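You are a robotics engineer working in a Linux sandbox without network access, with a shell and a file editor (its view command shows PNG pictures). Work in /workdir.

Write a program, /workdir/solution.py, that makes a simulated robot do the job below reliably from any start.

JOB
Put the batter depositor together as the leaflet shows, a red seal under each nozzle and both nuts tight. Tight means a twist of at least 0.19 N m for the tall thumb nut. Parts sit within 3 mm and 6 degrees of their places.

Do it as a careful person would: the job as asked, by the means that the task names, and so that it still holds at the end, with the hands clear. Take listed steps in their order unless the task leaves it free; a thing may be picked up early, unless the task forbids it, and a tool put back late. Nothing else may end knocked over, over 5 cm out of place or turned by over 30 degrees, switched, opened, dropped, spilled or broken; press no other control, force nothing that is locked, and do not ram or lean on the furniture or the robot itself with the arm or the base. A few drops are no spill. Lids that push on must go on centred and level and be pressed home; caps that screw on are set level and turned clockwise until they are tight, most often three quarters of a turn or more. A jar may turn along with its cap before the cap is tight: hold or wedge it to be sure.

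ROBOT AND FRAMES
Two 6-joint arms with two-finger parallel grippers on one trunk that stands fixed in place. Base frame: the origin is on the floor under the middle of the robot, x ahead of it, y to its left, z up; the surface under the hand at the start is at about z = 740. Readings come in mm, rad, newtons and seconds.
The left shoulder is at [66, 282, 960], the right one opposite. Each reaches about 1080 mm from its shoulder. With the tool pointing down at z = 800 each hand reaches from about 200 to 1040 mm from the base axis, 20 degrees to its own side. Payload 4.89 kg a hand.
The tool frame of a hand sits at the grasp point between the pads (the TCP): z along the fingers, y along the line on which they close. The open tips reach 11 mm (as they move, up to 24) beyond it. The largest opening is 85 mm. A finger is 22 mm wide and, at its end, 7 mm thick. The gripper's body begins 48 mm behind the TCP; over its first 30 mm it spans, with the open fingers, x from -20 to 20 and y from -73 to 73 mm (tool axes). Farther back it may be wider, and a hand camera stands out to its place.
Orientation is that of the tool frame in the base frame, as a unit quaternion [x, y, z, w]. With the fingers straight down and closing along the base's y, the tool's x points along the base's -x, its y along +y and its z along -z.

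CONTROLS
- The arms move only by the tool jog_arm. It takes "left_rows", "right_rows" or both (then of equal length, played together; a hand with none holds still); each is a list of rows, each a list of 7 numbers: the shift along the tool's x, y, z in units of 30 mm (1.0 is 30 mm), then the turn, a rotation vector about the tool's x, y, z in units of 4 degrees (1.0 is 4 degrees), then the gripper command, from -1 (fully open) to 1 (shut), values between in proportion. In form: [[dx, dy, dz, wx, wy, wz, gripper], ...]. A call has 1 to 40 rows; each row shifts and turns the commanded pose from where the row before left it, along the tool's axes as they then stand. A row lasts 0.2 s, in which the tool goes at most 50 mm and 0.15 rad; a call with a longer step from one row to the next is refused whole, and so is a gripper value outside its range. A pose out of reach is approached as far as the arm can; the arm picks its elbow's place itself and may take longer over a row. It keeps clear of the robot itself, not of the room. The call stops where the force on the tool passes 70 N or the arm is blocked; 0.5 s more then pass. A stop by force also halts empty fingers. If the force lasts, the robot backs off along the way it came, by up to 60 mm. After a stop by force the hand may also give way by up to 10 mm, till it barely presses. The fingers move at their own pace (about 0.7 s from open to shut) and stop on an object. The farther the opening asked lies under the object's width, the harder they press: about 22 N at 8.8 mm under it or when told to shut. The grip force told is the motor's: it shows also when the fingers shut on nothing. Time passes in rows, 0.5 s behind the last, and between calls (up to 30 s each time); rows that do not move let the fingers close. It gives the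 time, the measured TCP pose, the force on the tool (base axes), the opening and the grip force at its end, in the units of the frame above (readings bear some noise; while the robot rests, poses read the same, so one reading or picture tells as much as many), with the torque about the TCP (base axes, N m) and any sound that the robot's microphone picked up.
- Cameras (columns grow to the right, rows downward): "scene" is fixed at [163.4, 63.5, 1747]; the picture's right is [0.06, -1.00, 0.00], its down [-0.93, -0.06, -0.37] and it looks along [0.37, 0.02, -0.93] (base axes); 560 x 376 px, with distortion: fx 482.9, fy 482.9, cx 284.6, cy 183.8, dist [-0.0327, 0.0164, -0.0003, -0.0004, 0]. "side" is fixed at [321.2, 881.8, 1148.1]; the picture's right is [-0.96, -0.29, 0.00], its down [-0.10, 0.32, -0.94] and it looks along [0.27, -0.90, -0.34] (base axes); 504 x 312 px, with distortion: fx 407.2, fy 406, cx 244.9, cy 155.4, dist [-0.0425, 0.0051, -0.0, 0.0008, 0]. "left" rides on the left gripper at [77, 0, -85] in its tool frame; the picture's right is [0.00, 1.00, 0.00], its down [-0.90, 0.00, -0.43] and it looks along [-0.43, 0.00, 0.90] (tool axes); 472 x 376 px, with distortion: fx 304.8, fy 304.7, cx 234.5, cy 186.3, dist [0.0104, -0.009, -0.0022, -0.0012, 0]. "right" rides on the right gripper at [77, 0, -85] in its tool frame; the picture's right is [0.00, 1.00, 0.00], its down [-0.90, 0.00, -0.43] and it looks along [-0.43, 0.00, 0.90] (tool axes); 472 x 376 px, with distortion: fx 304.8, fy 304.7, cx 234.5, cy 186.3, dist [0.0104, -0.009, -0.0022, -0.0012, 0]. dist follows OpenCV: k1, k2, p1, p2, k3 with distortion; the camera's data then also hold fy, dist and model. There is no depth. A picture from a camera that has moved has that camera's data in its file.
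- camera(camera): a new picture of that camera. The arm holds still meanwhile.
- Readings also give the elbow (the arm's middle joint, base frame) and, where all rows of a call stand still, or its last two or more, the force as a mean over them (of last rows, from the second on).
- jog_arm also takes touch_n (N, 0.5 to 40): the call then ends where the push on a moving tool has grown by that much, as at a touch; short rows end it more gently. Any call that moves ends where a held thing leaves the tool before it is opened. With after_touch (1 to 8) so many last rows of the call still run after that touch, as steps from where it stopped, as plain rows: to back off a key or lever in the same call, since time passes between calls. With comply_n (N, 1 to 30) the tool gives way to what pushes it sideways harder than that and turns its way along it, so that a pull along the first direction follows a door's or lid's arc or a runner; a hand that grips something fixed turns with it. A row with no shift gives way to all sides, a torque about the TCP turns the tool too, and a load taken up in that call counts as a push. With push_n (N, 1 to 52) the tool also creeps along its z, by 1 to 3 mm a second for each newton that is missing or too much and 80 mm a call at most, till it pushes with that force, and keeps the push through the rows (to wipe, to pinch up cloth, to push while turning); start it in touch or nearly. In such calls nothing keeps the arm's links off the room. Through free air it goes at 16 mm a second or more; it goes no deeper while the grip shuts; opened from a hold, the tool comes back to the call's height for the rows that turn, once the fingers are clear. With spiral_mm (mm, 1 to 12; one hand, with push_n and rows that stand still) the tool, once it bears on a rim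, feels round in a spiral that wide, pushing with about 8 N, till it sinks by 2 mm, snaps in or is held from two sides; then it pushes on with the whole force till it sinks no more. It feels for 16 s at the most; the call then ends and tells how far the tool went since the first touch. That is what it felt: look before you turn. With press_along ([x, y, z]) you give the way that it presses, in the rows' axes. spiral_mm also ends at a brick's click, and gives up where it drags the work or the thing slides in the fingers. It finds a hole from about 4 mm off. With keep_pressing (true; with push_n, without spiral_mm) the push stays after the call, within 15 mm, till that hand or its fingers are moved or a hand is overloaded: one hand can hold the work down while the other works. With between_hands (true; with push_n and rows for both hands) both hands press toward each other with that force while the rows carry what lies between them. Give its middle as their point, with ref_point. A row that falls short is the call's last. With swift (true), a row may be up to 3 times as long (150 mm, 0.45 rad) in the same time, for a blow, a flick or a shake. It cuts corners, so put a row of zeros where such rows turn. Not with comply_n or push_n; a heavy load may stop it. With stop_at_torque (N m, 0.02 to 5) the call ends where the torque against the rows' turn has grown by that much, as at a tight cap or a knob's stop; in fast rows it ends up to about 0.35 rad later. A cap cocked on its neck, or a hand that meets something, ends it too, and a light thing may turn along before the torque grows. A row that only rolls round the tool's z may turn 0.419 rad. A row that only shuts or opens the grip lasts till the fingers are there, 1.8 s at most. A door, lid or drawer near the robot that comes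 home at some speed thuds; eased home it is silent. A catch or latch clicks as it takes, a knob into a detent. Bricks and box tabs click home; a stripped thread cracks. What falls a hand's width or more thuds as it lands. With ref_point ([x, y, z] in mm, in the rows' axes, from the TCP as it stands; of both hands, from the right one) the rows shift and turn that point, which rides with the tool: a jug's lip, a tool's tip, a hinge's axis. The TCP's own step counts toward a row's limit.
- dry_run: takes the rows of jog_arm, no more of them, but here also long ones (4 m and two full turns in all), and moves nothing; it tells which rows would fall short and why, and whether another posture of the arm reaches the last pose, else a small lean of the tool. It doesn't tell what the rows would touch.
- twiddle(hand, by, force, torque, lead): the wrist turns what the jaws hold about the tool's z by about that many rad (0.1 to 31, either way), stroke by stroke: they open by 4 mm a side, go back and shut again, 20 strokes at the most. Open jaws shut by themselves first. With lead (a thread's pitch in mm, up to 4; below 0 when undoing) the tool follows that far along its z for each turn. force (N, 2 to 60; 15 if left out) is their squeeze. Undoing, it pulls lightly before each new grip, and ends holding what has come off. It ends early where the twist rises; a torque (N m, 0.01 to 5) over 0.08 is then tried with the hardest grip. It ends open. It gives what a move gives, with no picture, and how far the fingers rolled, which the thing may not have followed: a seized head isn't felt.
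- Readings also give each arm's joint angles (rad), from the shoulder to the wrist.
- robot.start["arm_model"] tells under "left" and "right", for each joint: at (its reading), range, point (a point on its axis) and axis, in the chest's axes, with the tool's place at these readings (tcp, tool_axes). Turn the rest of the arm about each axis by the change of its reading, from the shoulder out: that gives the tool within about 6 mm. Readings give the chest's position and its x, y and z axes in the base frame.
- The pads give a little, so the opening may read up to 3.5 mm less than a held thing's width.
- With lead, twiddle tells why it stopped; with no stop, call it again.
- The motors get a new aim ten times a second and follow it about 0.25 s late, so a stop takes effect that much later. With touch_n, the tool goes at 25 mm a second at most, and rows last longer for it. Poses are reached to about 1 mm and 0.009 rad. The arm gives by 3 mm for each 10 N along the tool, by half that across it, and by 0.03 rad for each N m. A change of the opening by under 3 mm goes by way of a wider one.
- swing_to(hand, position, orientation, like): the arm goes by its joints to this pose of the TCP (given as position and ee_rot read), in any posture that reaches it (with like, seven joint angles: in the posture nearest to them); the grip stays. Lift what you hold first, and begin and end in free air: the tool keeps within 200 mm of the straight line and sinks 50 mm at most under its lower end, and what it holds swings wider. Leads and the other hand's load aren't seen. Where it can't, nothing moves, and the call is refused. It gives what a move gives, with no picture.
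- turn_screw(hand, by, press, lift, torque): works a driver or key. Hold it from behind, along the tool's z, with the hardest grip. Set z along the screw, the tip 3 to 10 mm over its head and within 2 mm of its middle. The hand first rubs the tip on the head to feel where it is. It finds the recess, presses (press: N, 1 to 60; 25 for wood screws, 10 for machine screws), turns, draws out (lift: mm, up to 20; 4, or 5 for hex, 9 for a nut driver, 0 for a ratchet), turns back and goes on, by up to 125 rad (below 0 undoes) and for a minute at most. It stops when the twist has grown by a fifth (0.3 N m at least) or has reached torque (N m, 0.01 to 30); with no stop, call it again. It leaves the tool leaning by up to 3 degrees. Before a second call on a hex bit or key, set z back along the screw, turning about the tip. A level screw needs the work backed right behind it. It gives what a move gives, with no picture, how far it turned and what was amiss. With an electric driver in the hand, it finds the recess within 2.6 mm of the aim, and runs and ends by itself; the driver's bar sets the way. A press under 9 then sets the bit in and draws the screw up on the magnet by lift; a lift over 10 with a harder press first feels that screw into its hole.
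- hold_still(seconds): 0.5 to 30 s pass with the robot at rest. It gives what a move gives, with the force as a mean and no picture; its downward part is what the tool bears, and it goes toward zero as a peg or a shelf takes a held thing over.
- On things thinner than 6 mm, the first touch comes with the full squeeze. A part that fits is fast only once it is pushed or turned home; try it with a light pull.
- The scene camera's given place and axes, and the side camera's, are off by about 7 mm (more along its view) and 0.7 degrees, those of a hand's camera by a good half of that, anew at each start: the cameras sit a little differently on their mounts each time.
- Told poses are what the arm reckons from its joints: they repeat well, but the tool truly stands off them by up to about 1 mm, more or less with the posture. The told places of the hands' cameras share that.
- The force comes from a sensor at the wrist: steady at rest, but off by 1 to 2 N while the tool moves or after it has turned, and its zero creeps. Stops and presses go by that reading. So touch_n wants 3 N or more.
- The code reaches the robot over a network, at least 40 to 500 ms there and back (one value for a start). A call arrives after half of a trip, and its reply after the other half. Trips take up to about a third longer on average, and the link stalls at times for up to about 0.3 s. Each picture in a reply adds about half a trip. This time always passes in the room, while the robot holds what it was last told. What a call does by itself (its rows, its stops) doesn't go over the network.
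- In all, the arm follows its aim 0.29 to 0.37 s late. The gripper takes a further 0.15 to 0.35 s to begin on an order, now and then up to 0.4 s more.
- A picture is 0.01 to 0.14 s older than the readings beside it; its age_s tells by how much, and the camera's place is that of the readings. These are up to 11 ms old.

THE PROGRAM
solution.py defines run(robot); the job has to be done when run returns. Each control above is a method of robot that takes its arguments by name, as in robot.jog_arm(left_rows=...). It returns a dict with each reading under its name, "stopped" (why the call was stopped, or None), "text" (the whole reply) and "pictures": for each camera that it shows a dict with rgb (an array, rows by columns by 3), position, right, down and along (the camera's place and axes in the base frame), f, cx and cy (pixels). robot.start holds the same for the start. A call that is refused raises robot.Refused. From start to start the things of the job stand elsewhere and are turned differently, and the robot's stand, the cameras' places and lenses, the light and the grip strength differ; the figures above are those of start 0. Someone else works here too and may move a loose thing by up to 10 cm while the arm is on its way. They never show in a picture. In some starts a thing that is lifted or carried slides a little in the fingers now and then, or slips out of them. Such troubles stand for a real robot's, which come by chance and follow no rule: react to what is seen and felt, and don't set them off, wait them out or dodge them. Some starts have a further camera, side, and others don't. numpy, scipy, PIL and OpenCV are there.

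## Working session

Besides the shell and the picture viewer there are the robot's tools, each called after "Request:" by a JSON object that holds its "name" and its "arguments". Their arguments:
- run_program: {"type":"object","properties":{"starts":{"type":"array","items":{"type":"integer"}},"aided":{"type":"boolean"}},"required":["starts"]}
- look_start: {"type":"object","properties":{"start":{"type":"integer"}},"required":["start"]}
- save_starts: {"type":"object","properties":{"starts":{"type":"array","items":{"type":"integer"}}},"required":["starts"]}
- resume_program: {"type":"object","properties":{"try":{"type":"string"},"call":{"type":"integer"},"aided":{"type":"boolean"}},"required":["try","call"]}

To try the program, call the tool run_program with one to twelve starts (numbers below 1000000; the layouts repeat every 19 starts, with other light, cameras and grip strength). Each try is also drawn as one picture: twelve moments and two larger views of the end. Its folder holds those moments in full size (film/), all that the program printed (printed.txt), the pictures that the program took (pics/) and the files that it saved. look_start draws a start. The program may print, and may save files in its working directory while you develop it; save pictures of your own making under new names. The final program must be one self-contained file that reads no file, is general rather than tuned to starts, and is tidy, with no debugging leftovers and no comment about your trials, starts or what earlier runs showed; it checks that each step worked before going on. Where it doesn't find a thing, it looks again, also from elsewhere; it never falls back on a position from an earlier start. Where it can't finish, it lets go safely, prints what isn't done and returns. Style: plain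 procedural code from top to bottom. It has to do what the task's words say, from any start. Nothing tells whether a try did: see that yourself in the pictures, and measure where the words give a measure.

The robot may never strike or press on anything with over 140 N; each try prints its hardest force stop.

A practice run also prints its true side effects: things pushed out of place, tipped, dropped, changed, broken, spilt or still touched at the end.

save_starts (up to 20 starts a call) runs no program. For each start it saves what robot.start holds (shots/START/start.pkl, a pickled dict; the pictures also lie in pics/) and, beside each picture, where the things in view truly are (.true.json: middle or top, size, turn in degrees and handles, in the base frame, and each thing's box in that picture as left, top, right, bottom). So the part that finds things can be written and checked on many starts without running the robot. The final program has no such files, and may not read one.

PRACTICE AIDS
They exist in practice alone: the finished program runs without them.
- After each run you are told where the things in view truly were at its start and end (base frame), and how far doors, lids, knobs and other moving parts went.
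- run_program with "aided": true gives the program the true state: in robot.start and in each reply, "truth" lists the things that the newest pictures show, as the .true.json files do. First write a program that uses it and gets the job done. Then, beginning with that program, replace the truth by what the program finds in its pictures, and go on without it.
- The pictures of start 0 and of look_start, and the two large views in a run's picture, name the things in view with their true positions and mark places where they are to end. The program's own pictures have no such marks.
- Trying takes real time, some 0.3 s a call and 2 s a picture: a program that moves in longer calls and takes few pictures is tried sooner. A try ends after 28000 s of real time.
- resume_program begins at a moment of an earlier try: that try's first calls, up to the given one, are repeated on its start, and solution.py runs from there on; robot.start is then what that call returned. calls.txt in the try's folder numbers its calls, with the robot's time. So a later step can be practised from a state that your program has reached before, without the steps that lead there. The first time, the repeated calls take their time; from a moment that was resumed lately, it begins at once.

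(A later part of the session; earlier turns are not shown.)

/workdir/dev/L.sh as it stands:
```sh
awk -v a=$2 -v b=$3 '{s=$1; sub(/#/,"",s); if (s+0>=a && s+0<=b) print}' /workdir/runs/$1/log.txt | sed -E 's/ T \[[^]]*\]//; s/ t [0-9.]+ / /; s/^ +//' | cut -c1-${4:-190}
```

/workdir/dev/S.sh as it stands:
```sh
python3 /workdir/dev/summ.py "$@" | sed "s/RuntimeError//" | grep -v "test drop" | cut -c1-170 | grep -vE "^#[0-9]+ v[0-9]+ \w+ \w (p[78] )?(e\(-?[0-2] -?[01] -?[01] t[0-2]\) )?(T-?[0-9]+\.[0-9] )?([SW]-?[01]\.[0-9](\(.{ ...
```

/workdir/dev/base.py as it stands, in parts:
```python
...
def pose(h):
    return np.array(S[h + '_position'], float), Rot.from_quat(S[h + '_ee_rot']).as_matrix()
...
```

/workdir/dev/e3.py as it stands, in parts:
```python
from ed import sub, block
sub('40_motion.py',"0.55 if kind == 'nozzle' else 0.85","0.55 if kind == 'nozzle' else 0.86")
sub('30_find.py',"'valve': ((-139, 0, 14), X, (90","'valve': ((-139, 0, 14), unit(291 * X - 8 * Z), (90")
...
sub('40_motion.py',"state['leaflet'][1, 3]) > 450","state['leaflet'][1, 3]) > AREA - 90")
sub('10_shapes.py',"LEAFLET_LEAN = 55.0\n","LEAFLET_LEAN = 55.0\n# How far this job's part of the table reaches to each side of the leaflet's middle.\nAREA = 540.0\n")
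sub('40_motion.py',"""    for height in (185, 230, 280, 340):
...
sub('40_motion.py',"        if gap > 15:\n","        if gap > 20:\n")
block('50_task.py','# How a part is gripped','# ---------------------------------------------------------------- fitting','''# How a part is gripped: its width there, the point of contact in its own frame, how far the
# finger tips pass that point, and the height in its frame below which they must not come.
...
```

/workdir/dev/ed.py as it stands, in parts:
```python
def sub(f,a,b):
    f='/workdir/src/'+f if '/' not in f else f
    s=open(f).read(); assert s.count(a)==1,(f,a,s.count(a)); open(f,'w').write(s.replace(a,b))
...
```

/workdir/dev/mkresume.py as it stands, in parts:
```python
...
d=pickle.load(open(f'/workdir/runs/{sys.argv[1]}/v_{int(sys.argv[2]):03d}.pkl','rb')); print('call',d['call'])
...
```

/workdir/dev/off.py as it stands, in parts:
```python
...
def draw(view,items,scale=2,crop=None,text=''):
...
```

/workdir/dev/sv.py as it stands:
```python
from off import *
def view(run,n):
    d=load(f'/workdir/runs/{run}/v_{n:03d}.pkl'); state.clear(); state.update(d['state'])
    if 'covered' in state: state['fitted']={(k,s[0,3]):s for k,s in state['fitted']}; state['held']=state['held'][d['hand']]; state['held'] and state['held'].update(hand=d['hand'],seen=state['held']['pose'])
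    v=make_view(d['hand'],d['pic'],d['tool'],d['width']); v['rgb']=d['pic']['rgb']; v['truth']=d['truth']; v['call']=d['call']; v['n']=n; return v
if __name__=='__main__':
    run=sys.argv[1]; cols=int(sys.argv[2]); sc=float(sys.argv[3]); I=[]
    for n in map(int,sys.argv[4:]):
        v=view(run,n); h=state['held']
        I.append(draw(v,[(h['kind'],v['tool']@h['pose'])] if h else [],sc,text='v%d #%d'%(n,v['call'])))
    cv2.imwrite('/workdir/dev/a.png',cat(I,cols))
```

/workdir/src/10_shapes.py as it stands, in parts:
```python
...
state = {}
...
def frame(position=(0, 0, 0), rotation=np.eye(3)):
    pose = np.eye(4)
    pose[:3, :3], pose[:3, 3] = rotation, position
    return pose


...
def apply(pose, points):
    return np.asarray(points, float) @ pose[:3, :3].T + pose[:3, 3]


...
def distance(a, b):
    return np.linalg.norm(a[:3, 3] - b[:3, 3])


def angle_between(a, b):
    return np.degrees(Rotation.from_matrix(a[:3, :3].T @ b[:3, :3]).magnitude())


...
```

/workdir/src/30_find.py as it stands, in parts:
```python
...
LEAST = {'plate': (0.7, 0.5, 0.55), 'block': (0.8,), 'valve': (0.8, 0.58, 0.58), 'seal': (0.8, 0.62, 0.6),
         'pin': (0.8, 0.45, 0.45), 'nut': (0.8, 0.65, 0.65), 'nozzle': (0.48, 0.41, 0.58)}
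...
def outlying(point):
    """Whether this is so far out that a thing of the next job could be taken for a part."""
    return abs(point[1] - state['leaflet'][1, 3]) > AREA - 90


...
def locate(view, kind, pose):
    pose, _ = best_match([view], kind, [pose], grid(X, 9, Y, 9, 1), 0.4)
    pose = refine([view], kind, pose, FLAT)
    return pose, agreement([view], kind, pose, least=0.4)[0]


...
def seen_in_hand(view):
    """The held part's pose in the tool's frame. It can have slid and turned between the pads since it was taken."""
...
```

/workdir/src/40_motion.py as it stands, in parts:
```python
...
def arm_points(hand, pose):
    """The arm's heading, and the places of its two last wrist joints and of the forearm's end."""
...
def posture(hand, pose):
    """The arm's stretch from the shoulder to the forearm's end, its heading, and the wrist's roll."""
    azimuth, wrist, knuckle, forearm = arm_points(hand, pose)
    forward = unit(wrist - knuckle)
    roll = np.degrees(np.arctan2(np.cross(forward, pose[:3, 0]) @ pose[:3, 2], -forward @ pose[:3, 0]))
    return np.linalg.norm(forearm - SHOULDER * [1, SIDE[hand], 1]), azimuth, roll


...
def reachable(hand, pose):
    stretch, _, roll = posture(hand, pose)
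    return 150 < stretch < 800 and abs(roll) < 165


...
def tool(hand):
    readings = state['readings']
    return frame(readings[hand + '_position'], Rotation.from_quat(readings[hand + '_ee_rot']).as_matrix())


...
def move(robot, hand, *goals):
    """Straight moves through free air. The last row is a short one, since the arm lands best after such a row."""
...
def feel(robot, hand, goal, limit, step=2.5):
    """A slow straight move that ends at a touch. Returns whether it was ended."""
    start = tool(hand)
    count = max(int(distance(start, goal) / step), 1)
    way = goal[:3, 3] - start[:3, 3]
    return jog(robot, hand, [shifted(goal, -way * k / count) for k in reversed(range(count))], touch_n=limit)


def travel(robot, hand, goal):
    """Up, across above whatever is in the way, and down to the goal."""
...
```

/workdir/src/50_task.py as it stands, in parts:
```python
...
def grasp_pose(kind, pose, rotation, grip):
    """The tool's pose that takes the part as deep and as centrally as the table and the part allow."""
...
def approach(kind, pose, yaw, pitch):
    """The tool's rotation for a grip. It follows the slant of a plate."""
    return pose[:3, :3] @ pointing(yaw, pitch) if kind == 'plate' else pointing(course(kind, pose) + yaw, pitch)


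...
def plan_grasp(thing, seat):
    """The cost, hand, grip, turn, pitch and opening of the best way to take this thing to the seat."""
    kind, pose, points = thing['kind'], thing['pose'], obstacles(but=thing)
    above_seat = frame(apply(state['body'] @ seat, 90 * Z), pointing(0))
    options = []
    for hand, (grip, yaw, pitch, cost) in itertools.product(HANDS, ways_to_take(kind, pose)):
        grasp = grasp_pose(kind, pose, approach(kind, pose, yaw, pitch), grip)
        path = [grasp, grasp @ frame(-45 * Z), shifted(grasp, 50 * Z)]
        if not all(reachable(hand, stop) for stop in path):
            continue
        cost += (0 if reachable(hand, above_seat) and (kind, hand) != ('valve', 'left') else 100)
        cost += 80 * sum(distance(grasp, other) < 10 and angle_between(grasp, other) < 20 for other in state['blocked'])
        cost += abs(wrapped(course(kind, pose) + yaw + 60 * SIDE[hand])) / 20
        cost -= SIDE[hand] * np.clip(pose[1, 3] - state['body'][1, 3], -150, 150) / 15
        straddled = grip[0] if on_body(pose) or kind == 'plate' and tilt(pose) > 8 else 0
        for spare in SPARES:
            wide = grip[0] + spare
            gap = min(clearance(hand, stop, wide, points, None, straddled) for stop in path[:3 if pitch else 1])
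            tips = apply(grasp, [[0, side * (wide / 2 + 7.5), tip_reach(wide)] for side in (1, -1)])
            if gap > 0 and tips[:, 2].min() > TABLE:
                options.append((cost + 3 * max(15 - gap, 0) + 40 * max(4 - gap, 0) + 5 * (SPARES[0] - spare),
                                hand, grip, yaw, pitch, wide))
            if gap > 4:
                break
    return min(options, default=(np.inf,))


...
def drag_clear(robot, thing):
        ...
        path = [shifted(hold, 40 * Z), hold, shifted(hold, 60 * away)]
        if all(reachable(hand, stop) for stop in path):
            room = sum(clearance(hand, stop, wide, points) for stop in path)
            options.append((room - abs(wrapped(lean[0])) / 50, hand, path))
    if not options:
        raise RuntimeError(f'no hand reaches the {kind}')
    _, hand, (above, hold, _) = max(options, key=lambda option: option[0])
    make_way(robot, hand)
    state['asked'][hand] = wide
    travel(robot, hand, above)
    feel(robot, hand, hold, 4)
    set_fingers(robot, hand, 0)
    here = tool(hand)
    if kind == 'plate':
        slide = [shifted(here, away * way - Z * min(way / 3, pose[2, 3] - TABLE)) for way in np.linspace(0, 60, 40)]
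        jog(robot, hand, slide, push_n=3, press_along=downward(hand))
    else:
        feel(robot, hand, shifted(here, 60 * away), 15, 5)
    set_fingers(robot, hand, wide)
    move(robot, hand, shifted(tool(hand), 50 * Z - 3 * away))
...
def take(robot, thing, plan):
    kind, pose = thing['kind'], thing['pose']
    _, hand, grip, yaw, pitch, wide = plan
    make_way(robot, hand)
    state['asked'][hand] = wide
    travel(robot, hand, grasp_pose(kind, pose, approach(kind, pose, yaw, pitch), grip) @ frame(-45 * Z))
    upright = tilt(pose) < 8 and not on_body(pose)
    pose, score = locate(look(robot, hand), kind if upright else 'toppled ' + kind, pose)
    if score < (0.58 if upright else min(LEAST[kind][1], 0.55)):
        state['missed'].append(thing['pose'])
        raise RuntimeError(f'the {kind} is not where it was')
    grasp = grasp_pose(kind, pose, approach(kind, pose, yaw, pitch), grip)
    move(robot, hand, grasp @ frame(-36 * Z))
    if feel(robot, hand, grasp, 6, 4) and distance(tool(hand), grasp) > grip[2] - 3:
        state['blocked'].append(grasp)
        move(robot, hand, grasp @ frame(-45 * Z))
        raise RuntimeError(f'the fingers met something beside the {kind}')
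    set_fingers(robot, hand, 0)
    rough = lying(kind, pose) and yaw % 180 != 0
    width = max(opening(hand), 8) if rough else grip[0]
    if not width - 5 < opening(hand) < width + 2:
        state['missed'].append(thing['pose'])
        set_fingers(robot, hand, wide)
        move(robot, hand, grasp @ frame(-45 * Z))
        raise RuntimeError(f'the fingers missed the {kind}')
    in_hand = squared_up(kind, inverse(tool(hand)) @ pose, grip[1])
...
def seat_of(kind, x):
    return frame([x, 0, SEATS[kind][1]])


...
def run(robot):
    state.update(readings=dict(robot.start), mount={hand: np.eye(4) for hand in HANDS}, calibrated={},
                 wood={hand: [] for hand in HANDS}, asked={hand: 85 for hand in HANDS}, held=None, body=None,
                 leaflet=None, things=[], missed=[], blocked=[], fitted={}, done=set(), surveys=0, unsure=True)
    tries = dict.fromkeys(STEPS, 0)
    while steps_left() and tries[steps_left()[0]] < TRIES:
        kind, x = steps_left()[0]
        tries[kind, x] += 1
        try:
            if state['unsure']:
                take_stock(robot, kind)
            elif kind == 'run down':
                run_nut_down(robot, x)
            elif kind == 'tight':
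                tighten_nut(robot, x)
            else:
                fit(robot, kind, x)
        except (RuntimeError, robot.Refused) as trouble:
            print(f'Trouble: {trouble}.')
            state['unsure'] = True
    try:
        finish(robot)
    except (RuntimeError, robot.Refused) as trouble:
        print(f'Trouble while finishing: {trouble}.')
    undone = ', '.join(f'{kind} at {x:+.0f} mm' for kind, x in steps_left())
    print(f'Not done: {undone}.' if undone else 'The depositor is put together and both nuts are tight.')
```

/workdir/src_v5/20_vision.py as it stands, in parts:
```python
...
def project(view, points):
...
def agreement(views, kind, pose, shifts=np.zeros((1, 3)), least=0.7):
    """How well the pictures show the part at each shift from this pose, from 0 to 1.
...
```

```bash
cd /workdir/dev; sh S.sh '029_start8[3456]' | cut -c1-160; tail -5 o1
```

```text
===== 029_start83
#66 ! DROP valve 1 27
#132 ! DROP pin 1 10
#170 v65 TOPPLED pin <742.4 166.5 748.0 y-2.1 z(87.9 -2.1)> <743.1 166.4 748.0 y-0.9 z(89.1 -0.9)> 0.58 SETDOWN pinF
#214 v81 TOPPLED pin <421.5 -44.7 775.0 y-156.9 z(-0.0 -0.0)v> <420.3 -49.0 775.0 y-156.9 z(-0.0 -0.0)v> 0.36
#214 ! pick ('the pin is not where it was') pinF
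#252 v97 TOPPLED pin <422.3 -19.2 748.0 y-92.3 z(-2.3 -87.7)> <421.6 -19.4 748.0 y-90.2 z(-0.2 -89.8)> 0.75
#257 v98 pin r p35 e(2 0 2 t1) T2.2 mT
#286 ! DROP seal 1 2
#437 v147 TOPPLED nut <635.8 -115.0 747.4 y-172.3 z(-72.3 -7.4)> <636.1 -121.1 747.4 y-172.0 z(-72.1 -7.7)> 0.71 SETDOWN nutT nutF
#483 v163 TOPPLED nut <465.3 -100.1 752.9 y-179.5 z(-89.5 -0.5)> <465.9 -100.3 752.9 y179.9 z(-89.9 0.1)> 0.93
#488 ! pick ('the fingers missed the nut') nutT nutF
#526 v179 TOPPLED nut <465.5 -100.3 752.9 y-179.3 z(-89.3 -0.7)> <466.2 -100.1 752.9 y180.0 z(-90.0 0.0)> 0.94
#531 ! pick ('the fingers missed the nut') nutT nutF
#569 v195 TOPPLED nut <465.5 -100.2 752.9 y-179.2 z(-89.2 -0.8)> <466.0 -100.2 752.9 y-180.0 z(-90.0 -0.0)> 0.94
#574 ! pick ('the fingers missed the nut') nutT nutF
#612 v211 TOPPLED nut <524.3 -509.5 768.0 y127.2 z(-0.0 0.0)v> <529.1 -505.9 768.0 y127.0 z(-0.0 0.0)v> 0.48
#612 ! pick ('the nut is not where it was') nutT nutF
#650 v227 TOPPLED nut <465.5 -100.4 752.9 y-179.2 z(-89.2 -0.8)> <466.3 -100.2 752.9 y-180.0 z(-90.0 -0.0)> 0.93
#655 ! pick ('the fingers missed the nut') nutT nutF
#693 v243 TOPPLED nut <465.4 -100.1 752.9 y-178.8 z(-88.8 -1.2)> <465.9 -100.3 752.9 y179.9 z(-89.9 0.1)> 0.92
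#698 ! pick ('the fingers missed the nut') nutT nutF
===== 029_start84
#68 v29 valve r e(1 0 0 t1)
#84 ! slide_valve_in ('the valve does not enter the bore')
#93 v33 valve r e(1 1 5 t2) SEEN(-0.2 0.3 5.1 a1.6) mT
#111 ! DROP pin 1 13
#149 v52 TOPPLED pin <647.5 96.7 775.0 y69.7 z(0.0 0.0)v> <647.8 98.4 775.0 y69.6 z(0.0 0.0)v> 0.35
#149 ! pick ('the pin is not where it was') pinF
#185 v68 TOPPLED pin <647.8 97.7 775.0 y105.5 z(-0.0 0.0)v> <647.9 98.7 775.0 y105.3 z(-0.0 0.0)v> 0.39
#185 ! pick ('the pin is not where it was') pinF
#221 v84 TOPPLED pin <647.8 97.4 775.0 y-1.7 z(0.0 -0.0)v> <647.6 98.3 775.0 y-1.4 z(0.0 -0.0)v> 0.37
#221 ! pick ('the pin is not where it was') pinF
#257 v100 TOPPLED pin <647.3 96.8 775.0 y10.7 z(0.0 0.0)v> <647.7 98.3 775.0 y10.5 z(0.0 0.0)v> 0.36
#257 ! pick ('the pin is not where it was') pinF
#293 v116 TOPPLED pin <647.6 97.7 775.0 y103.6 z(-0.0 0.0)v> <647.6 98.5 775.0 y103.8 z(-0.0 0.0)v> 0.36
#293 ! pick ('the pin is not where it was') pinF
#329 v132 TOPPLED pin <647.8 97.4 775.0 y20.0 z(0.0 0.0)v> <647.9 99.0 775.0 y19.9 z(0.0 0.0)v> 0.40
#329 ! pick ('the pin is not where it was') pinF
===== 029_start85
#68 v29 valve r e(1 -0 0 t0)
#73 ! slide_valve_in ('the valve binds in the bore')
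#82 v33 valve r e(1 0 3 t1) SEEN(-0.1 0.1 2.5 a0.9) mT
#121 ! DROP seal 1 17
#158 v56 TOPPLED seal <719.1 -161.1 824.2 y-16.2 z(46.3 17.8)> <718.5 -161.3 824.2 y-16.7 z(46.5 17.4)> 0.81
#163 v57 seal r p32 e(1 0 1 t1) T4.1 S4.0(0.2) S4.0(1.1) mF seaT
#209 v69 seal l p16 e(-1 0 -1 t2) T-0.5 mT
#284 ! DROP nut 1 3
#336 v105 TOPPLED nut <873.8 -108.1 768.0 y-163.1 z(-0.0 -0.0)v> <872.7 -109.2 768.0 y-162.0 z(-0.0 -0.0)v> 0.49
#336 ! pick ('the nut is not where it was') nutT nutF
#372 v121 TOPPLED nut <861.2 -108.7 771.5 y17.2 z(33.6 -0.2)v> <862.7 -109.1 771.5 y17.5 z(33.6 -0.0)v> 0.94 SETDOWN
#376 ! set_down ('the grip on the nut is lost') nutT nutF
#410 ! pick ('no loose nut is in sight') nutT nutF
#443 ! pick ('no loose nut is in sight') nutT nutF
#476 ! pick ('no loose nut is in sight') nutT nutF
#509 ! pick ('no loose nut is in sight') nutT nutF
#542 ! pick ('no loose nut is in sight') nutT nutF
===== 029_start86
#86 ! DROP pin 1 14
#124 v48 TOPPLED pin <692.8 260.6 748.0 y-42.8 z(47.2 -42.8)> <692.9 260.2 748.0 y-43.2 z(46.8 -43.2)> 0.76
#129 v49 pin l p46 e(-2 -0 0 t4) SEEN(-3.5 -0.6 2.7 a-37.9) T17.3 S-1.6(1.6) mT
#150 v53 seal l e(-1 0 -1 t3) T-0.2 mT
#162 v56 seal l e(-2 0 -1 t2) SEEN(1.0 -0.6 -3.1 a-7.4) T19.2 S11.2(0.9) S10.0(1.4)
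#167 ! lower_onto ('the seal does not go onto its seat')
#176 v60 seal l p7 e(-2 0 -3 t14) SEEN(-1.0 0.6 3.1 a0.3) T5.8 S5.3(0.8) S5.2(0.5)
#181 ! lower_onto ('the seal does not go onto its seat') SETDOWN seaT seaF seaF seaF
#245 ! DROP seal 1 6
#347 ! DROP nozzle 1 19
#416 v136 nut r e(-1 -0 0 t1) T5.8 S-1.0(1.3) mT valT pinT nozT nozT nozT nozT plaT nutT nutT
    38 T37e2 706.0 ('right',) 38 (-180, -55, 45.0)
025_start82:81:nozzle [(0, 759), (0, 759), (0, 759), (104, 754)] [] t96
    0 T0e0 -10.0 ('right',) 23.6 (60, 0, 37.6)
    0 T0e1 -10.0 ('right',) 23.6 (60, 0, 37.6)
    109 T104e3 226.0 ('right',) 32 (-180, 8, 46.0)
```

```bash
cd /workdir/dev; sh L.sh 029_start83 481 488 170 | tail -9; sh L.sh 029_start83 527 529 170;  sh L.sh 029_start83 437 447 170; grep "thumb nut" ../runs/029_start83/log.txt | head; python3 - <<'EOF'
from sv import *
I=[]
for run,n,k in (('029_start83',163,'nut'),('029_start84',52,'pin'),('029_start83',81,'pin')):
    v=view(run,n); t=[t for t in state['things'] if t['kind']==k][0]; p,s=locate(v,'toppled '+k,t['pose'])
    print(plan_grasp(t,seat_of(k,110)),s)
    I.append(draw(v,[('toppled '+k,p)],1.2))
cv2.imwrite('a.png',cat(I,3))
EOF
```

```text
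#482 +  r 40  <397.7 -100.0 796.6 y179.7 z(55.1 0.3)v> F [-0.6, -2.7, 0.3] w 40.4 0.1 right hand out of reach, approached as far as the arm can: row 40 (row 40: the arm w
#483 locate v163 toppled nut <465.3 -100.1 752.9 y-179.5 z(-89.5 -0.5)> -> [<465.9 -100.3 752.9 y179.9 z(-89.9 0.1)> 0.93]
#484 +  r 2  <397.7 -100.0 796.7 y179.7 z(55.1 0.3)v> F [-0.4, -3.1, -0.1] w 40.4 0.0 right hand out of reach, approached as far as the arm can: row 1 (row 1: the arm wou
#485 +  r 12 {'touch_n': 6} <397.7 -100.0 796.7 y179.8 z(55.1 0.2)v> F [0.3, 0.2, 0.1] w 40.4 0.1 right hand out of reach, approached as far as the arm can: row 1 (row 1:
#486 ~  r 2  <397.7 -99.9 795.7 y179.7 z(55.1 0.3)v> F [0.1, 0.3, 0.0] w 0.0 31.9 
#487 ~  r 2  <397.7 -99.9 795.7 y179.7 z(55.1 0.3)v> F [0.1, 0.1, 0.0] w 40.0 0.0 
#488 +  r 2  <397.7 -99.9 795.7 y179.8 z(55.1 0.2)v> F [0.0, 0.7, 0.2] w 40.0 0.0 right hand out of reach, approached as far as the arm can: row 2 (row 2: the arm would m
#488 ! pick RuntimeError('the fingers missed the nut')
#488 > take_stock  nut
#527 +  r 2  <396.1 -101.3 796.7 y-178.7 z(55.2 0.5)v> F [-0.2, -0.2, 0.1] w 40.0 0.0 right hand out of reach, approached as far as the arm can: row 1 (row 1: the arm wou
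#528 +  r 12 {'touch_n': 6} <396.1 -101.2 796.7 y-178.7 z(55.2 0.5)v> F [-0.1, -0.2, 0.2] w 40.0 0.0 right hand out of reach, approached as far as the arm can: row 1 (row
#529 ~  r 2  <396.1 -101.2 796.7 y-178.7 z(55.2 0.5)v> F [-0.1, -0.4, 0.4] w 0.0 34.0 
#437 locate v147 toppled nut <635.8 -115.0 747.4 y-172.3 z(-72.3 -7.4)> -> [<636.1 -121.1 747.4 y-172.0 z(-72.1 -7.7)> 0.71]
#438 ~  r 2  <624.1 -137.9 804.2 y98.1 z(-2.1 16.0)v> F [0.5, 0.8, 1.1] w 46.8 0.0 
#439 +  r 8 {'touch_n': 6} <622.7 -128.3 769.6 y98.1 z(-2.5 15.7)v> F [0.4, -0.4, 0.2] w 46.8 0.1 
#440 ~  r 2  <622.8 -128.2 769.9 y98.1 z(-2.5 15.7)v> F [-0.3, 0.1, 0.4] w 28.4 42.9 
#440 > set_down 
#441 ~  r 20  <452.5 -101.2 796.8 y89.8 z(0.2 -0.3)v> F [-0.5, -1.5, -0.6] w 28.4 42.5 
#442 +  r 13 {'touch_n': 4} <452.5 -103.0 772.2 y89.8 z(-0.1 0.2)v> F [0.3, 0.2, 0.1] w 28.4 42.5 stopped in row 11 (right hand): TOUCH
#443 ~  r 2  <452.4 -102.9 772.2 y89.8 z(-0.1 0.2)v> F [0.0, -0.3, -0.7] w 40.8 0.0 
#444 ~  r 5  <452.9 -102.4 822.2 y89.8 z(-0.1 0.2)v> F [0.2, -0.1, -0.8] w 40.8 0.0 
#444 > take_stock  nut
#445 + hold_still r 0 {'seconds': 1.0} <452.8 -102.4 822.1 y89.8 z(-0.1 0.2)v> F [0.1, 0.0, -1.0] w 40.8 0.0 
#445 > survey 
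#446 ~  r 23  <380.7 -500.6 1070.6 y0.5 z(0.1 0.2)v> F [1.8, -1.2, -4.8] w 40.8 0.0 
#447 ~  l 16  <491.9 59.6 1057.9 y-0.1 z(-14.9 0.2)v> F [-0.8, -1.8, -1.4] w 50.8 0.1 
  #71 TRUTH tall thumb nut [623.0, -116.0, 752.0] 87.00 tilt 74
 #430 TRUTH tall thumb nut [614.0, 66.0, 911.0] 107.00 tilt 0
#435 TRUTH tall thumb nut [613.0, -44.0, 852.0] 107.00 tilt 0
  #449 TRUTH tall thumb nut [451.0, -100.0, 753.0] 90.00 tilt 90
(np.float64(31.022682580055594), 'right', (26, (0, 0, 23), 10, 6), 0, -55, 40.0) 0.933087719623601
(np.float64(369.7870076264452), 'left', (16, (0, 0, 29), 9, 18.5), -105, 35, 30.0) 0.34502944983434414
(np.float64(297.5935136109775), 'right', (16, (0, 0, 29), 9, 18.5), 60, -55, 30.0) 0.3604112673240069
```

View /workdir/dev/a.png

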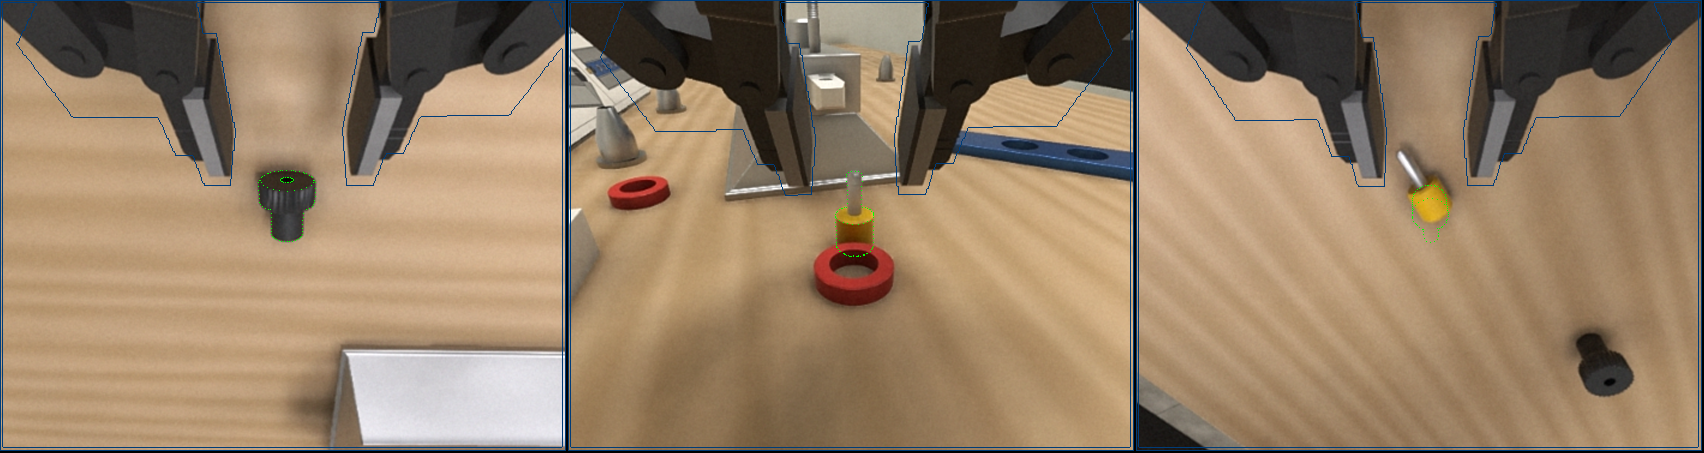

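```bash
cd /workdir/dev; grep -c "out of reach" ../runs/02[0-9]*/log.txt | grep -v ":0"; grep -h "out of reach" ../runs/02[0-9]*/log.txt | sed -E 's/.*(<[^>]*>).*arm can:/\1/' | awk '!s[substr($0,1,4)]++' | cut -c1-330 | head -8; sh L.sh 029_start85 372 377 200; sh L.sh 029_start86 160 181 150 | grep -E "TRUTH|seen_in|sight|touch"; sh S.sh '029_start8[789]' '029_start90'| cut -c1-150; sh S.sh '029_start90'| cut -c1-150
```

```text
../runs/023_start72/log.txt:1
../runs/025_start82/log.txt:3
../runs/029_start83/log.txt:20
<798.9 -82.1 839.7 y132.3 z(-17.7 22.7)v> row 1 (row 1: the arm can't take that pose from this posture; short by 0.0 mm and 0.052 rad)
<255.0 -163.1 950.8 y-139.0 z(45.5 0.5)v> row 27 (row 27: the arm would meet the other arm; short by 20.0 mm and 0.07 rad)
<277.3 -186.6 932.5 y-151.0 z(48.5 -2.6)v> row 30 (row 30: the arm would meet the other arm; short by 18.0 mm and 0.105 rad)
<319.5 -208.6 938.5 y-133.9 z(43.7 -4.8)v> row 27 (row 27: the arm would meet the other arm; short by 18.0 mm and 0.105 rad)
<397.7 -100.0 796.6 y179.7 z(55.1 0.3)v> row 40 (row 40: the arm would meet the robot's body; short by 4.0 mm and 0.0 rad)
<396.2 -101.2 796.8 y-178.7 z(55.2 0.5)v> row 39 (row 39: the arm would meet the robot's body; short by 5.0 mm and 0.0 rad)
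<395.2 -101.7 796.6 y-179.6 z(55.0 0.5)v> row 39 (row 39: the arm would meet the robot's body; short by 4.0 mm and 0.0 rad)
<398.0 -101.9 796.2 y-179.5 z(55.1 0.2)v> row 2 (row 2: the arm would meet the robot's body; short by 4.0 mm and 0.0 rad)
#372 locate v121 toppled nut <861.2 -108.7 771.5 y17.2 z(33.6 -0.2)v> -> [<862.7 -109.1 771.5 y17.5 z(33.6 -0.0)v> 0.94]
#373 ~  r 2  <854.8 -103.8 808.3 y164.8 z(19.2 -5.1)v> F [-1.0, 0.9, -1.4] w 40.5 0.1 
#374 +  r 9 {'touch_n': 6} <866.0 -106.8 775.2 y164.9 z(19.6 -4.7)v> F [-0.6, 0.4, 1.6] w 40.8 0.4 
#375 ~  r 2  <865.9 -106.8 774.1 y165.1 z(19.2 -5.0)v> F [-0.8, -0.1, -0.1] w 26.5 42.4 
#375 > set_down 
#376 +  r 32  <859.7 -106.0 923.2 y162.8 z(18.8 -5.8)v> F [1.3, -0.8, -1.5] w 0.0 28.0 heard: thud | stopped in row 10 (right hand): the held thing left the tool
#376 ! set_down RuntimeError('the grip on the nut is lost')
#376 > take_stock  nut
#377 + hold_still r 0 {'seconds': 1.0} <859.6 -105.3 925.6 y163.2 z(19.1 -5.5)v> F [0.3, 0.8, -0.3] w 0.0 28.1 
#377 > survey 
#162 TRUTH red seal [660.0, -115.0, 875.0] -11.00 tilt 2
#162 seen_in_hand v56 -> <0.9 -0.6 21.8 y-60.1 z(-7.4 0.0)v>
#162 sight_seat  <-21.0 0.0 72.0 y-120.1 z(0.0 0.0)> [0 0 58] -> <661.3 -112.5 833.5 y-89.0 z(0.1 -7.4)v>
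#164 +  l 13 {'touch_n': 5} <661.3 -113.2 852.7 y-89.3 z(0.5 -7.4)v> F [0.3, -0.3, -0.9] w 29.1 26.3 stopped in row 5 (left hand): TOUCH
#170 TRUTH red seal [605.0, -134.0, 967.0] 76.00 tilt 31
#172 TRUTH red seal [588.0, -95.0, 965.0] 77.00 tilt 5
#174 TRUTH red seal [621.0, -38.0, 967.0] 75.00 tilt 31
#176 TRUTH red seal [661.0, -116.0, 877.0] -13.00 tilt 14
#176 seen_in_hand v60 -> <-0.1 -0.0 24.9 y-59.9 z(0.3 0.0)v>
#176 sight_seat  <-21.0 0.0 72.0 y-120.1 z(0.0 0.0)> [0 0 58] -> <660.7 -114.6 836.6 y-89.0 z(-0.0 0.3)v>
#178 +  l 13 {'touch_n': 5} <661.6 -114.6 842.4 y-89.0 z(0.1 0.2)v> F [0.5, -0.2, 0.3] w 28.8 26.6 stopped in row 10 (left hand): TOUCH
===== 029_start87
#66 ! DROP valve 1 5
#109 ! sight_seat ('the grip on the valve is lost')
#109 ! slide_valve_in ('the grip on the valve is lost') valF
#171 ! DROP pin 1 13
#209 v82 TOPPLED pin <918.8 109.2 748.0 y-164.1 z(-74.1 -15.9)> <919.3 108.3 748.0 y-165.5 z(-75.5 -14.5)> 0.75 SETDOWN pinF
#252 v98 TOPPLED pin <644.4 -72.8 748.0 y-123.7 z(-33.7 -56.3)> <644.6 -73.8 748.0 y-126.1 z(-36.1 -53.9)> 0.76
#256 ! sight_seat ('the grip on the pin is lost')
#256 ! lower_onto ('the grip on the pin is lost') pinF
#291 v114 TOPPLED pin <575.5 -164.0 748.0 y52.4 z(37.6 52.4)> <575.6 -163.7 748.0 y52.8 z(37.2 52.8)> 0.73
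#296 v115 pin r p35 e(0 0 1 t2) T0.9 mT
#424 ! DROP nut 1 13
#467 v162 nut r e(-1 -0 -0 t0) T6.4 S-1.6(5.3) mF nutT
#479 ! pick ('no loose nut is in sight') nutT nutF
#512 ! pick ('no loose nut is in sight') nutT nutF
#545 ! pick ('no loose nut is in sight') nutT nutF
#580 v212 TOPPLED nut <674.8 -608.7 768.0 y3.9 z(0.0 0.0)v> <679.6 -605.1 768.0 y4.4 z(0.0 0.0)v> 0.53
#580 ! pick ('the nut is not where it was') nutT nutF
#616 v228 TOPPLED nut <675.0 -607.9 768.0 y76.8 z(0.0 0.0)v> <679.8 -605.6 768.0 y76.8 z(0.0 0.0)v> 0.52
#616 ! pick ('the nut is not where it was') nutT nutF
#650 ! pick ('no loose nut is in sight') nutT nutF
#683 ! pick ('no loose nut is in sight') nutT nutF
===== 029_start88
#87 ! DROP pin 1 16
#166 v58 seal l p24 e(-1 0 -0 t2) T12.6 S0.0(0.1) mT
#178 ! DROP nozzle 1 12
#252 v85 TOPPLED nozzle <629.9 -93.9 757.1 y18.6 z(63.6 17.6)v> <630.3 -93.7 757.1 y18.9 z(63.4 17.9)v> 0.71 SETDOWN nozT nozT nozT nozF
#324 ! DROP nut 1 12
#375 v126 TOPPLED nut <924.8 -90.4 752.9 y104.4 z(-14.4 75.6)> <925.6 -91.3 752.9 y104.5 z(-14.5 75.5)> 0.80
#378 ! pick ('the fingers met something beside the nut') nutT nutF
#414 v142 TOPPLED nut <925.3 -90.3 752.9 y103.6 z(-13.6 76.4)> <925.4 -91.2 752.9 y104.3 z(-14.3 75.7)> 0.82 SETDOWN nutT nutF
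#458 v158 TOPPLED nut <584.0 -19.1 752.9 y-0.8 z(89.2 -0.8)> <584.5 -19.3 752.9 y-1.2 z(88.8 -1.2)> 0.93 SETDOWN nutT nutF
#506 v175 nut l e(-1 0 -0 t1) T0.1 mT valT pinT nozT nozT nozT nozT plaT nutT nutT
===== 029_start89
#146 v46 seal l e(-0 0 -2 t3) T-0.9 mT
#159 v49 nozzle r e(2 -1 -0 t0)
#159 ! DROP nozzle 2 1
#169 v53 nozzle r e(0 -1 16 t1) SEEN(-0.3 -0.2 15.4 a0.7) T1.0 mT
#188 ! pick ('the nozzle is not where it was') nozT nozT nozF nozF
#281 ! DROP nut 1 4
#320 v102 TOPPLED nut <764.0 -125.7 768.0 y99.5 z(-0.0 0.0)v> <763.4 -125.4 768.0 y99.9 z(-0.0 0.0)v> 0.92 SETDOWN nutT nutF
#365 v118 TOPPLED nut <547.0 -7.2 747.4 y90.9 z(-0.9 74.0)> <547.2 -7.0 747.4 y91.9 z(-1.8 73.9)> 0.93
#370 v119 nut l p19 e(0 0 0 t1) T6.8 S0.6(0.8) mT valT pinT nozT nozT nozT nozT plaT nutT nutT
===== 029_start90
#66 ! DROP valve 1 8
#153 v54 seal l e(-0 0 -1 t3) T3.1 S-1.7(0.5) mT
#166 v57 seal l e(0 -0 -2 t3) T-1.1 mT
#178 v60 seal l e(-0 0 -1 t3) T11.9 S-1.9(0.9) mT
#239 ! DROP nozzle 1 5
#319 ! DROP nut 1 5
#357 v115 TOPPLED nut <477.8 -14.7 768.0 y1.5 z(0.0 0.0)v> <478.2 -14.5 768.0 y1.5 z(0.0 0.0)v> 0.95 SETDOWN nutT nutF
#400 v131 TOPPLED nut <587.9 -157.9 752.9 y-90.4 z(-0.4 -89.6)> <587.9 -156.8 752.9 y-90.4 z(-0.4 -89.6)> 0.85 SETDOWN nutT nutF
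#449 v148 nut l e(-0 -0 0 t0)
#449 ! sight_seat ('the seat of the nut is not where it was')
#449 ! lower_onto ('the seat of the nut is not where it was')
#458 v152 nut l e(0 -0 0 t0) T-0.3 mT valT pinT nozT nozT nozT nozT plaT nutT nutT
===== 029_start90
#66 ! DROP valve 1 8
#153 v54 seal l e(-0 0 -1 t3) T3.1 S-1.7(0.5) mT
#166 v57 seal l e(0 -0 -2 t3) T-1.1 mT
#178 v60 seal l e(-0 0 -1 t3) T11.9 S-1.9(0.9) mT
#239 ! DROP nozzle 1 5
#319 ! DROP nut 1 5
#357 v115 TOPPLED nut <477.8 -14.7 768.0 y1.5 z(0.0 0.0)v> <478.2 -14.5 768.0 y1.5 z(0.0 0.0)v> 0.95 SETDOWN nutT nutF
#400 v131 TOPPLED nut <587.9 -157.9 752.9 y-90.4 z(-0.4 -89.6)> <587.9 -156.8 752.9 y-90.4 z(-0.4 -89.6)> 0.85 SETDOWN nutT nutF
#449 v148 nut l e(-0 -0 0 t0)
#449 ! sight_seat ('the seat of the nut is not where it was')
#449 ! lower_onto ('the seat of the nut is not where it was')
#458 v152 nut l e(0 -0 0 t0) T-0.3 mT valT pinT nozT nozT nozT nozT plaT nutT nutT
```

```bash
cd /workdir/dev; python3 - <<'EOF'
from ed import *
sub('50_task.py',"""    state['asked'][hand] = wide
    travel(robot, hand, grasp_pose(kind, pose, approach(kind, pose, yaw, pitch), grip) @ frame(-45 * Z))
""","""    state['asked'][hand] = wide
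    state['tried'].append(grasp_pose(kind, pose, approach(kind, pose, yaw, pitch), grip))
    travel(robot, hand, state['tried'][-1] @ frame(-45 * Z))
""")
sub('50_task.py',"min(LEAST[kind][1], 0.55)):","min(LEAST[kind][1], 0.55)) + 0.12 * outlying(pose[:3, 3]):")
sub('50_task.py',"""    if feel(robot, hand, grasp, 6, 4) and distance(tool(hand), grasp) > grip[2] - 3:
        state['blocked'].append(grasp)
        move(robot, hand, grasp @ frame(-45 * Z))
        raise RuntimeError(f'the fingers met something beside the {kind}')
""","""    touched = feel(robot, hand, grasp, 6, 4)
    if distance(tool(hand), grasp) > (grip[2] - 3 if touched else 7):
        move(robot, hand, grasp @ frame(-45 * Z))
        raise RuntimeError(f'the fingers do not get round the {kind}')
""")
sub('50_task.py',"angle_between(grasp, other) < 20 for other in state['blocked'])","angle_between(grasp, other) < 25 for other in state['tried'])")
sub('50_task.py',"blocked=[]","tried=[]")
sub('40_motion.py',"""    stretch, _, roll = posture(hand, pose)
    return 150 < stretch < 800 and abs(roll) < 165
""","""    stretch, _, roll = posture(hand, pose)
    return 150 < stretch < 800 and abs(roll) < 165 and arm_points(hand, pose)[1][0] > TRUNK
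""")
sub('10_shapes.py',"""LENS = ""","""TRUNK = 220.0
LENS = """)
sub('/workdir/dev/sv.py',"state.update(d['state'])","state.update(d['state']); state.setdefault('tried',[])")
sub('/workdir/dev/mkresume.py',"blocked=[]","tried=[]")
EOF
./build.sh; cat > t29.py <<'EOF'
from sv import *
I=[]
for run,n in (('029_start86',56),('025_start57',60),('028_start116',69),('028_start116',75)):
    v=view(run,n); h=state['held']; p=seen_in_hand(v)
    for q in (h['taken'],p):
        im=draw(v,[('loose seal',v['tool']@q)],4); c=(project(v,apply(v['tool']@h['taken'],[0,0,4]))*4).astype(int); I.append(im[c[1]-180:c[1]+180,c[0]-200:c[0]+200])
        print(run,agreement([v],'loose seal',v['tool']@q,least=.3).round(2),end=' ')
    print(agreement([v],'loose seal',v['tool']@h['taken'],np.outer(np.arange(-3,5,.5),Z),.3).round(2))
cv2.imwrite('a.png',cat(I,4))
EOF
python3 t29.py
```

```text
029_start86 [0.3] 029_start86 [0.65] [0.03 0.04 0.05 0.07 0.08 0.13 0.3  0.39 0.44 0.48 0.46 0.39 0.38 0.39 0.37 0.31]
025_start57 [0.21] 025_start57 [0.58] [0.06 0.05 0.03 0.04 0.05 0.13 0.21 0.27 0.35 0.37 0.4  0.38 0.34 0.31 0.28 0.28]
028_start116 [0.18] 028_start116 [0.63] [0.13 0.1  0.1  0.11 0.12 0.13 0.18 0.25 0.35 0.46 0.51 0.55 0.52 0.48 0.43 0.33]
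028_start116 [0.01] 028_start116 [0.45] [0.23 0.19 0.11 0.05 0.02 0.01 0.01 0.04 0.08 0.15 0.22 0.36 0.45 0.46 0.41 0.42]
```

View /workdir/dev/a.png

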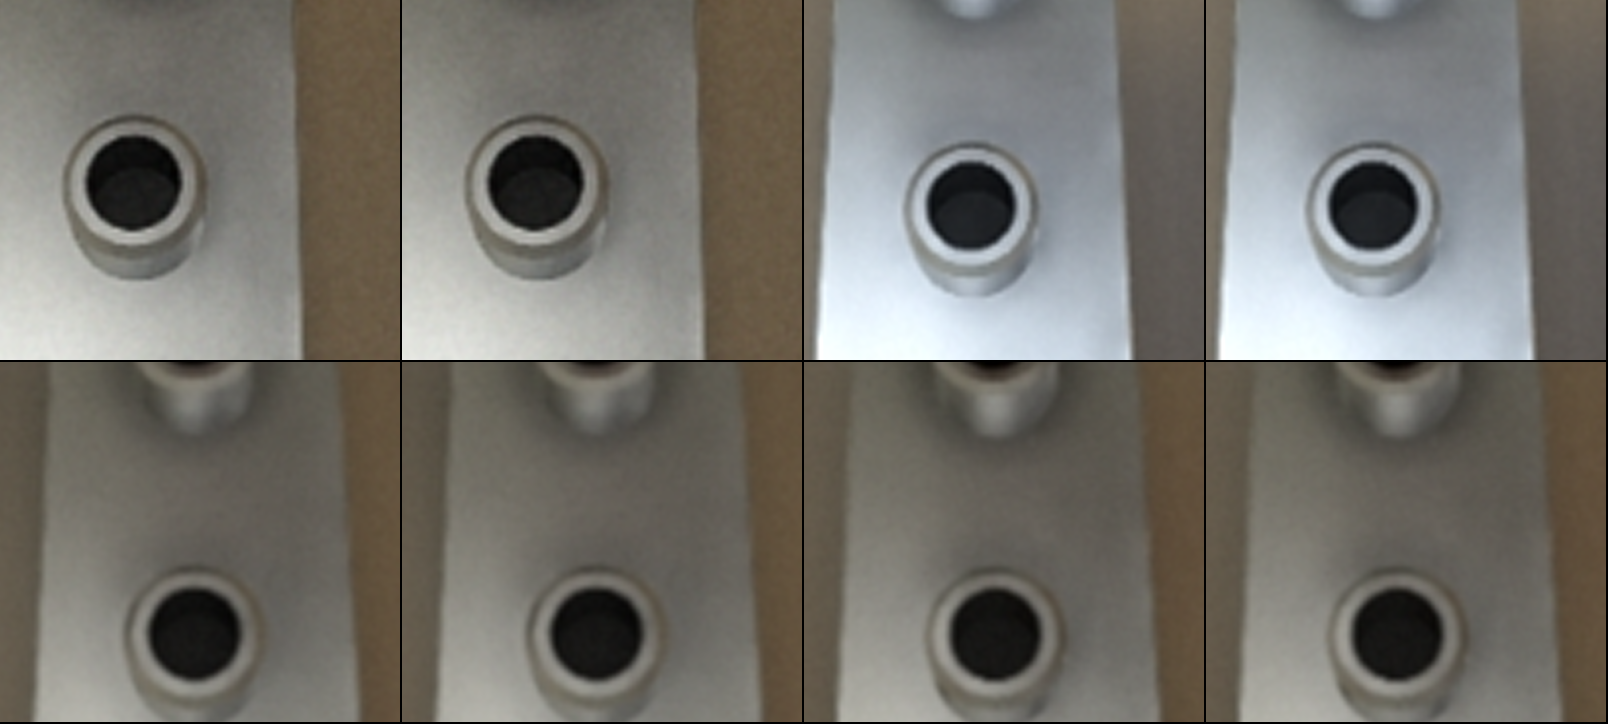

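```bash
cd /workdir/dev; sed -i "s/c=(project(v,apply(v\['tool'\]@h\['taken'\],\[0,0,4\]))\*4).astype(int);/c=(([472,376]-project(v,apply(v['tool']@h['taken'],[0,0,4])))*4).astype(int);/; s/-180/-150/; s/+180/+150/; s/-200/-170/; s/+200/+170/" t29.py; python3 t29.py >/dev/null; grep -n "e(" summ.py | head -3 | cut -c1-260
```

```text
15:                out+=' e(%.0f %.0f %.0f t%d)'%(*e,t['tilt'])
```

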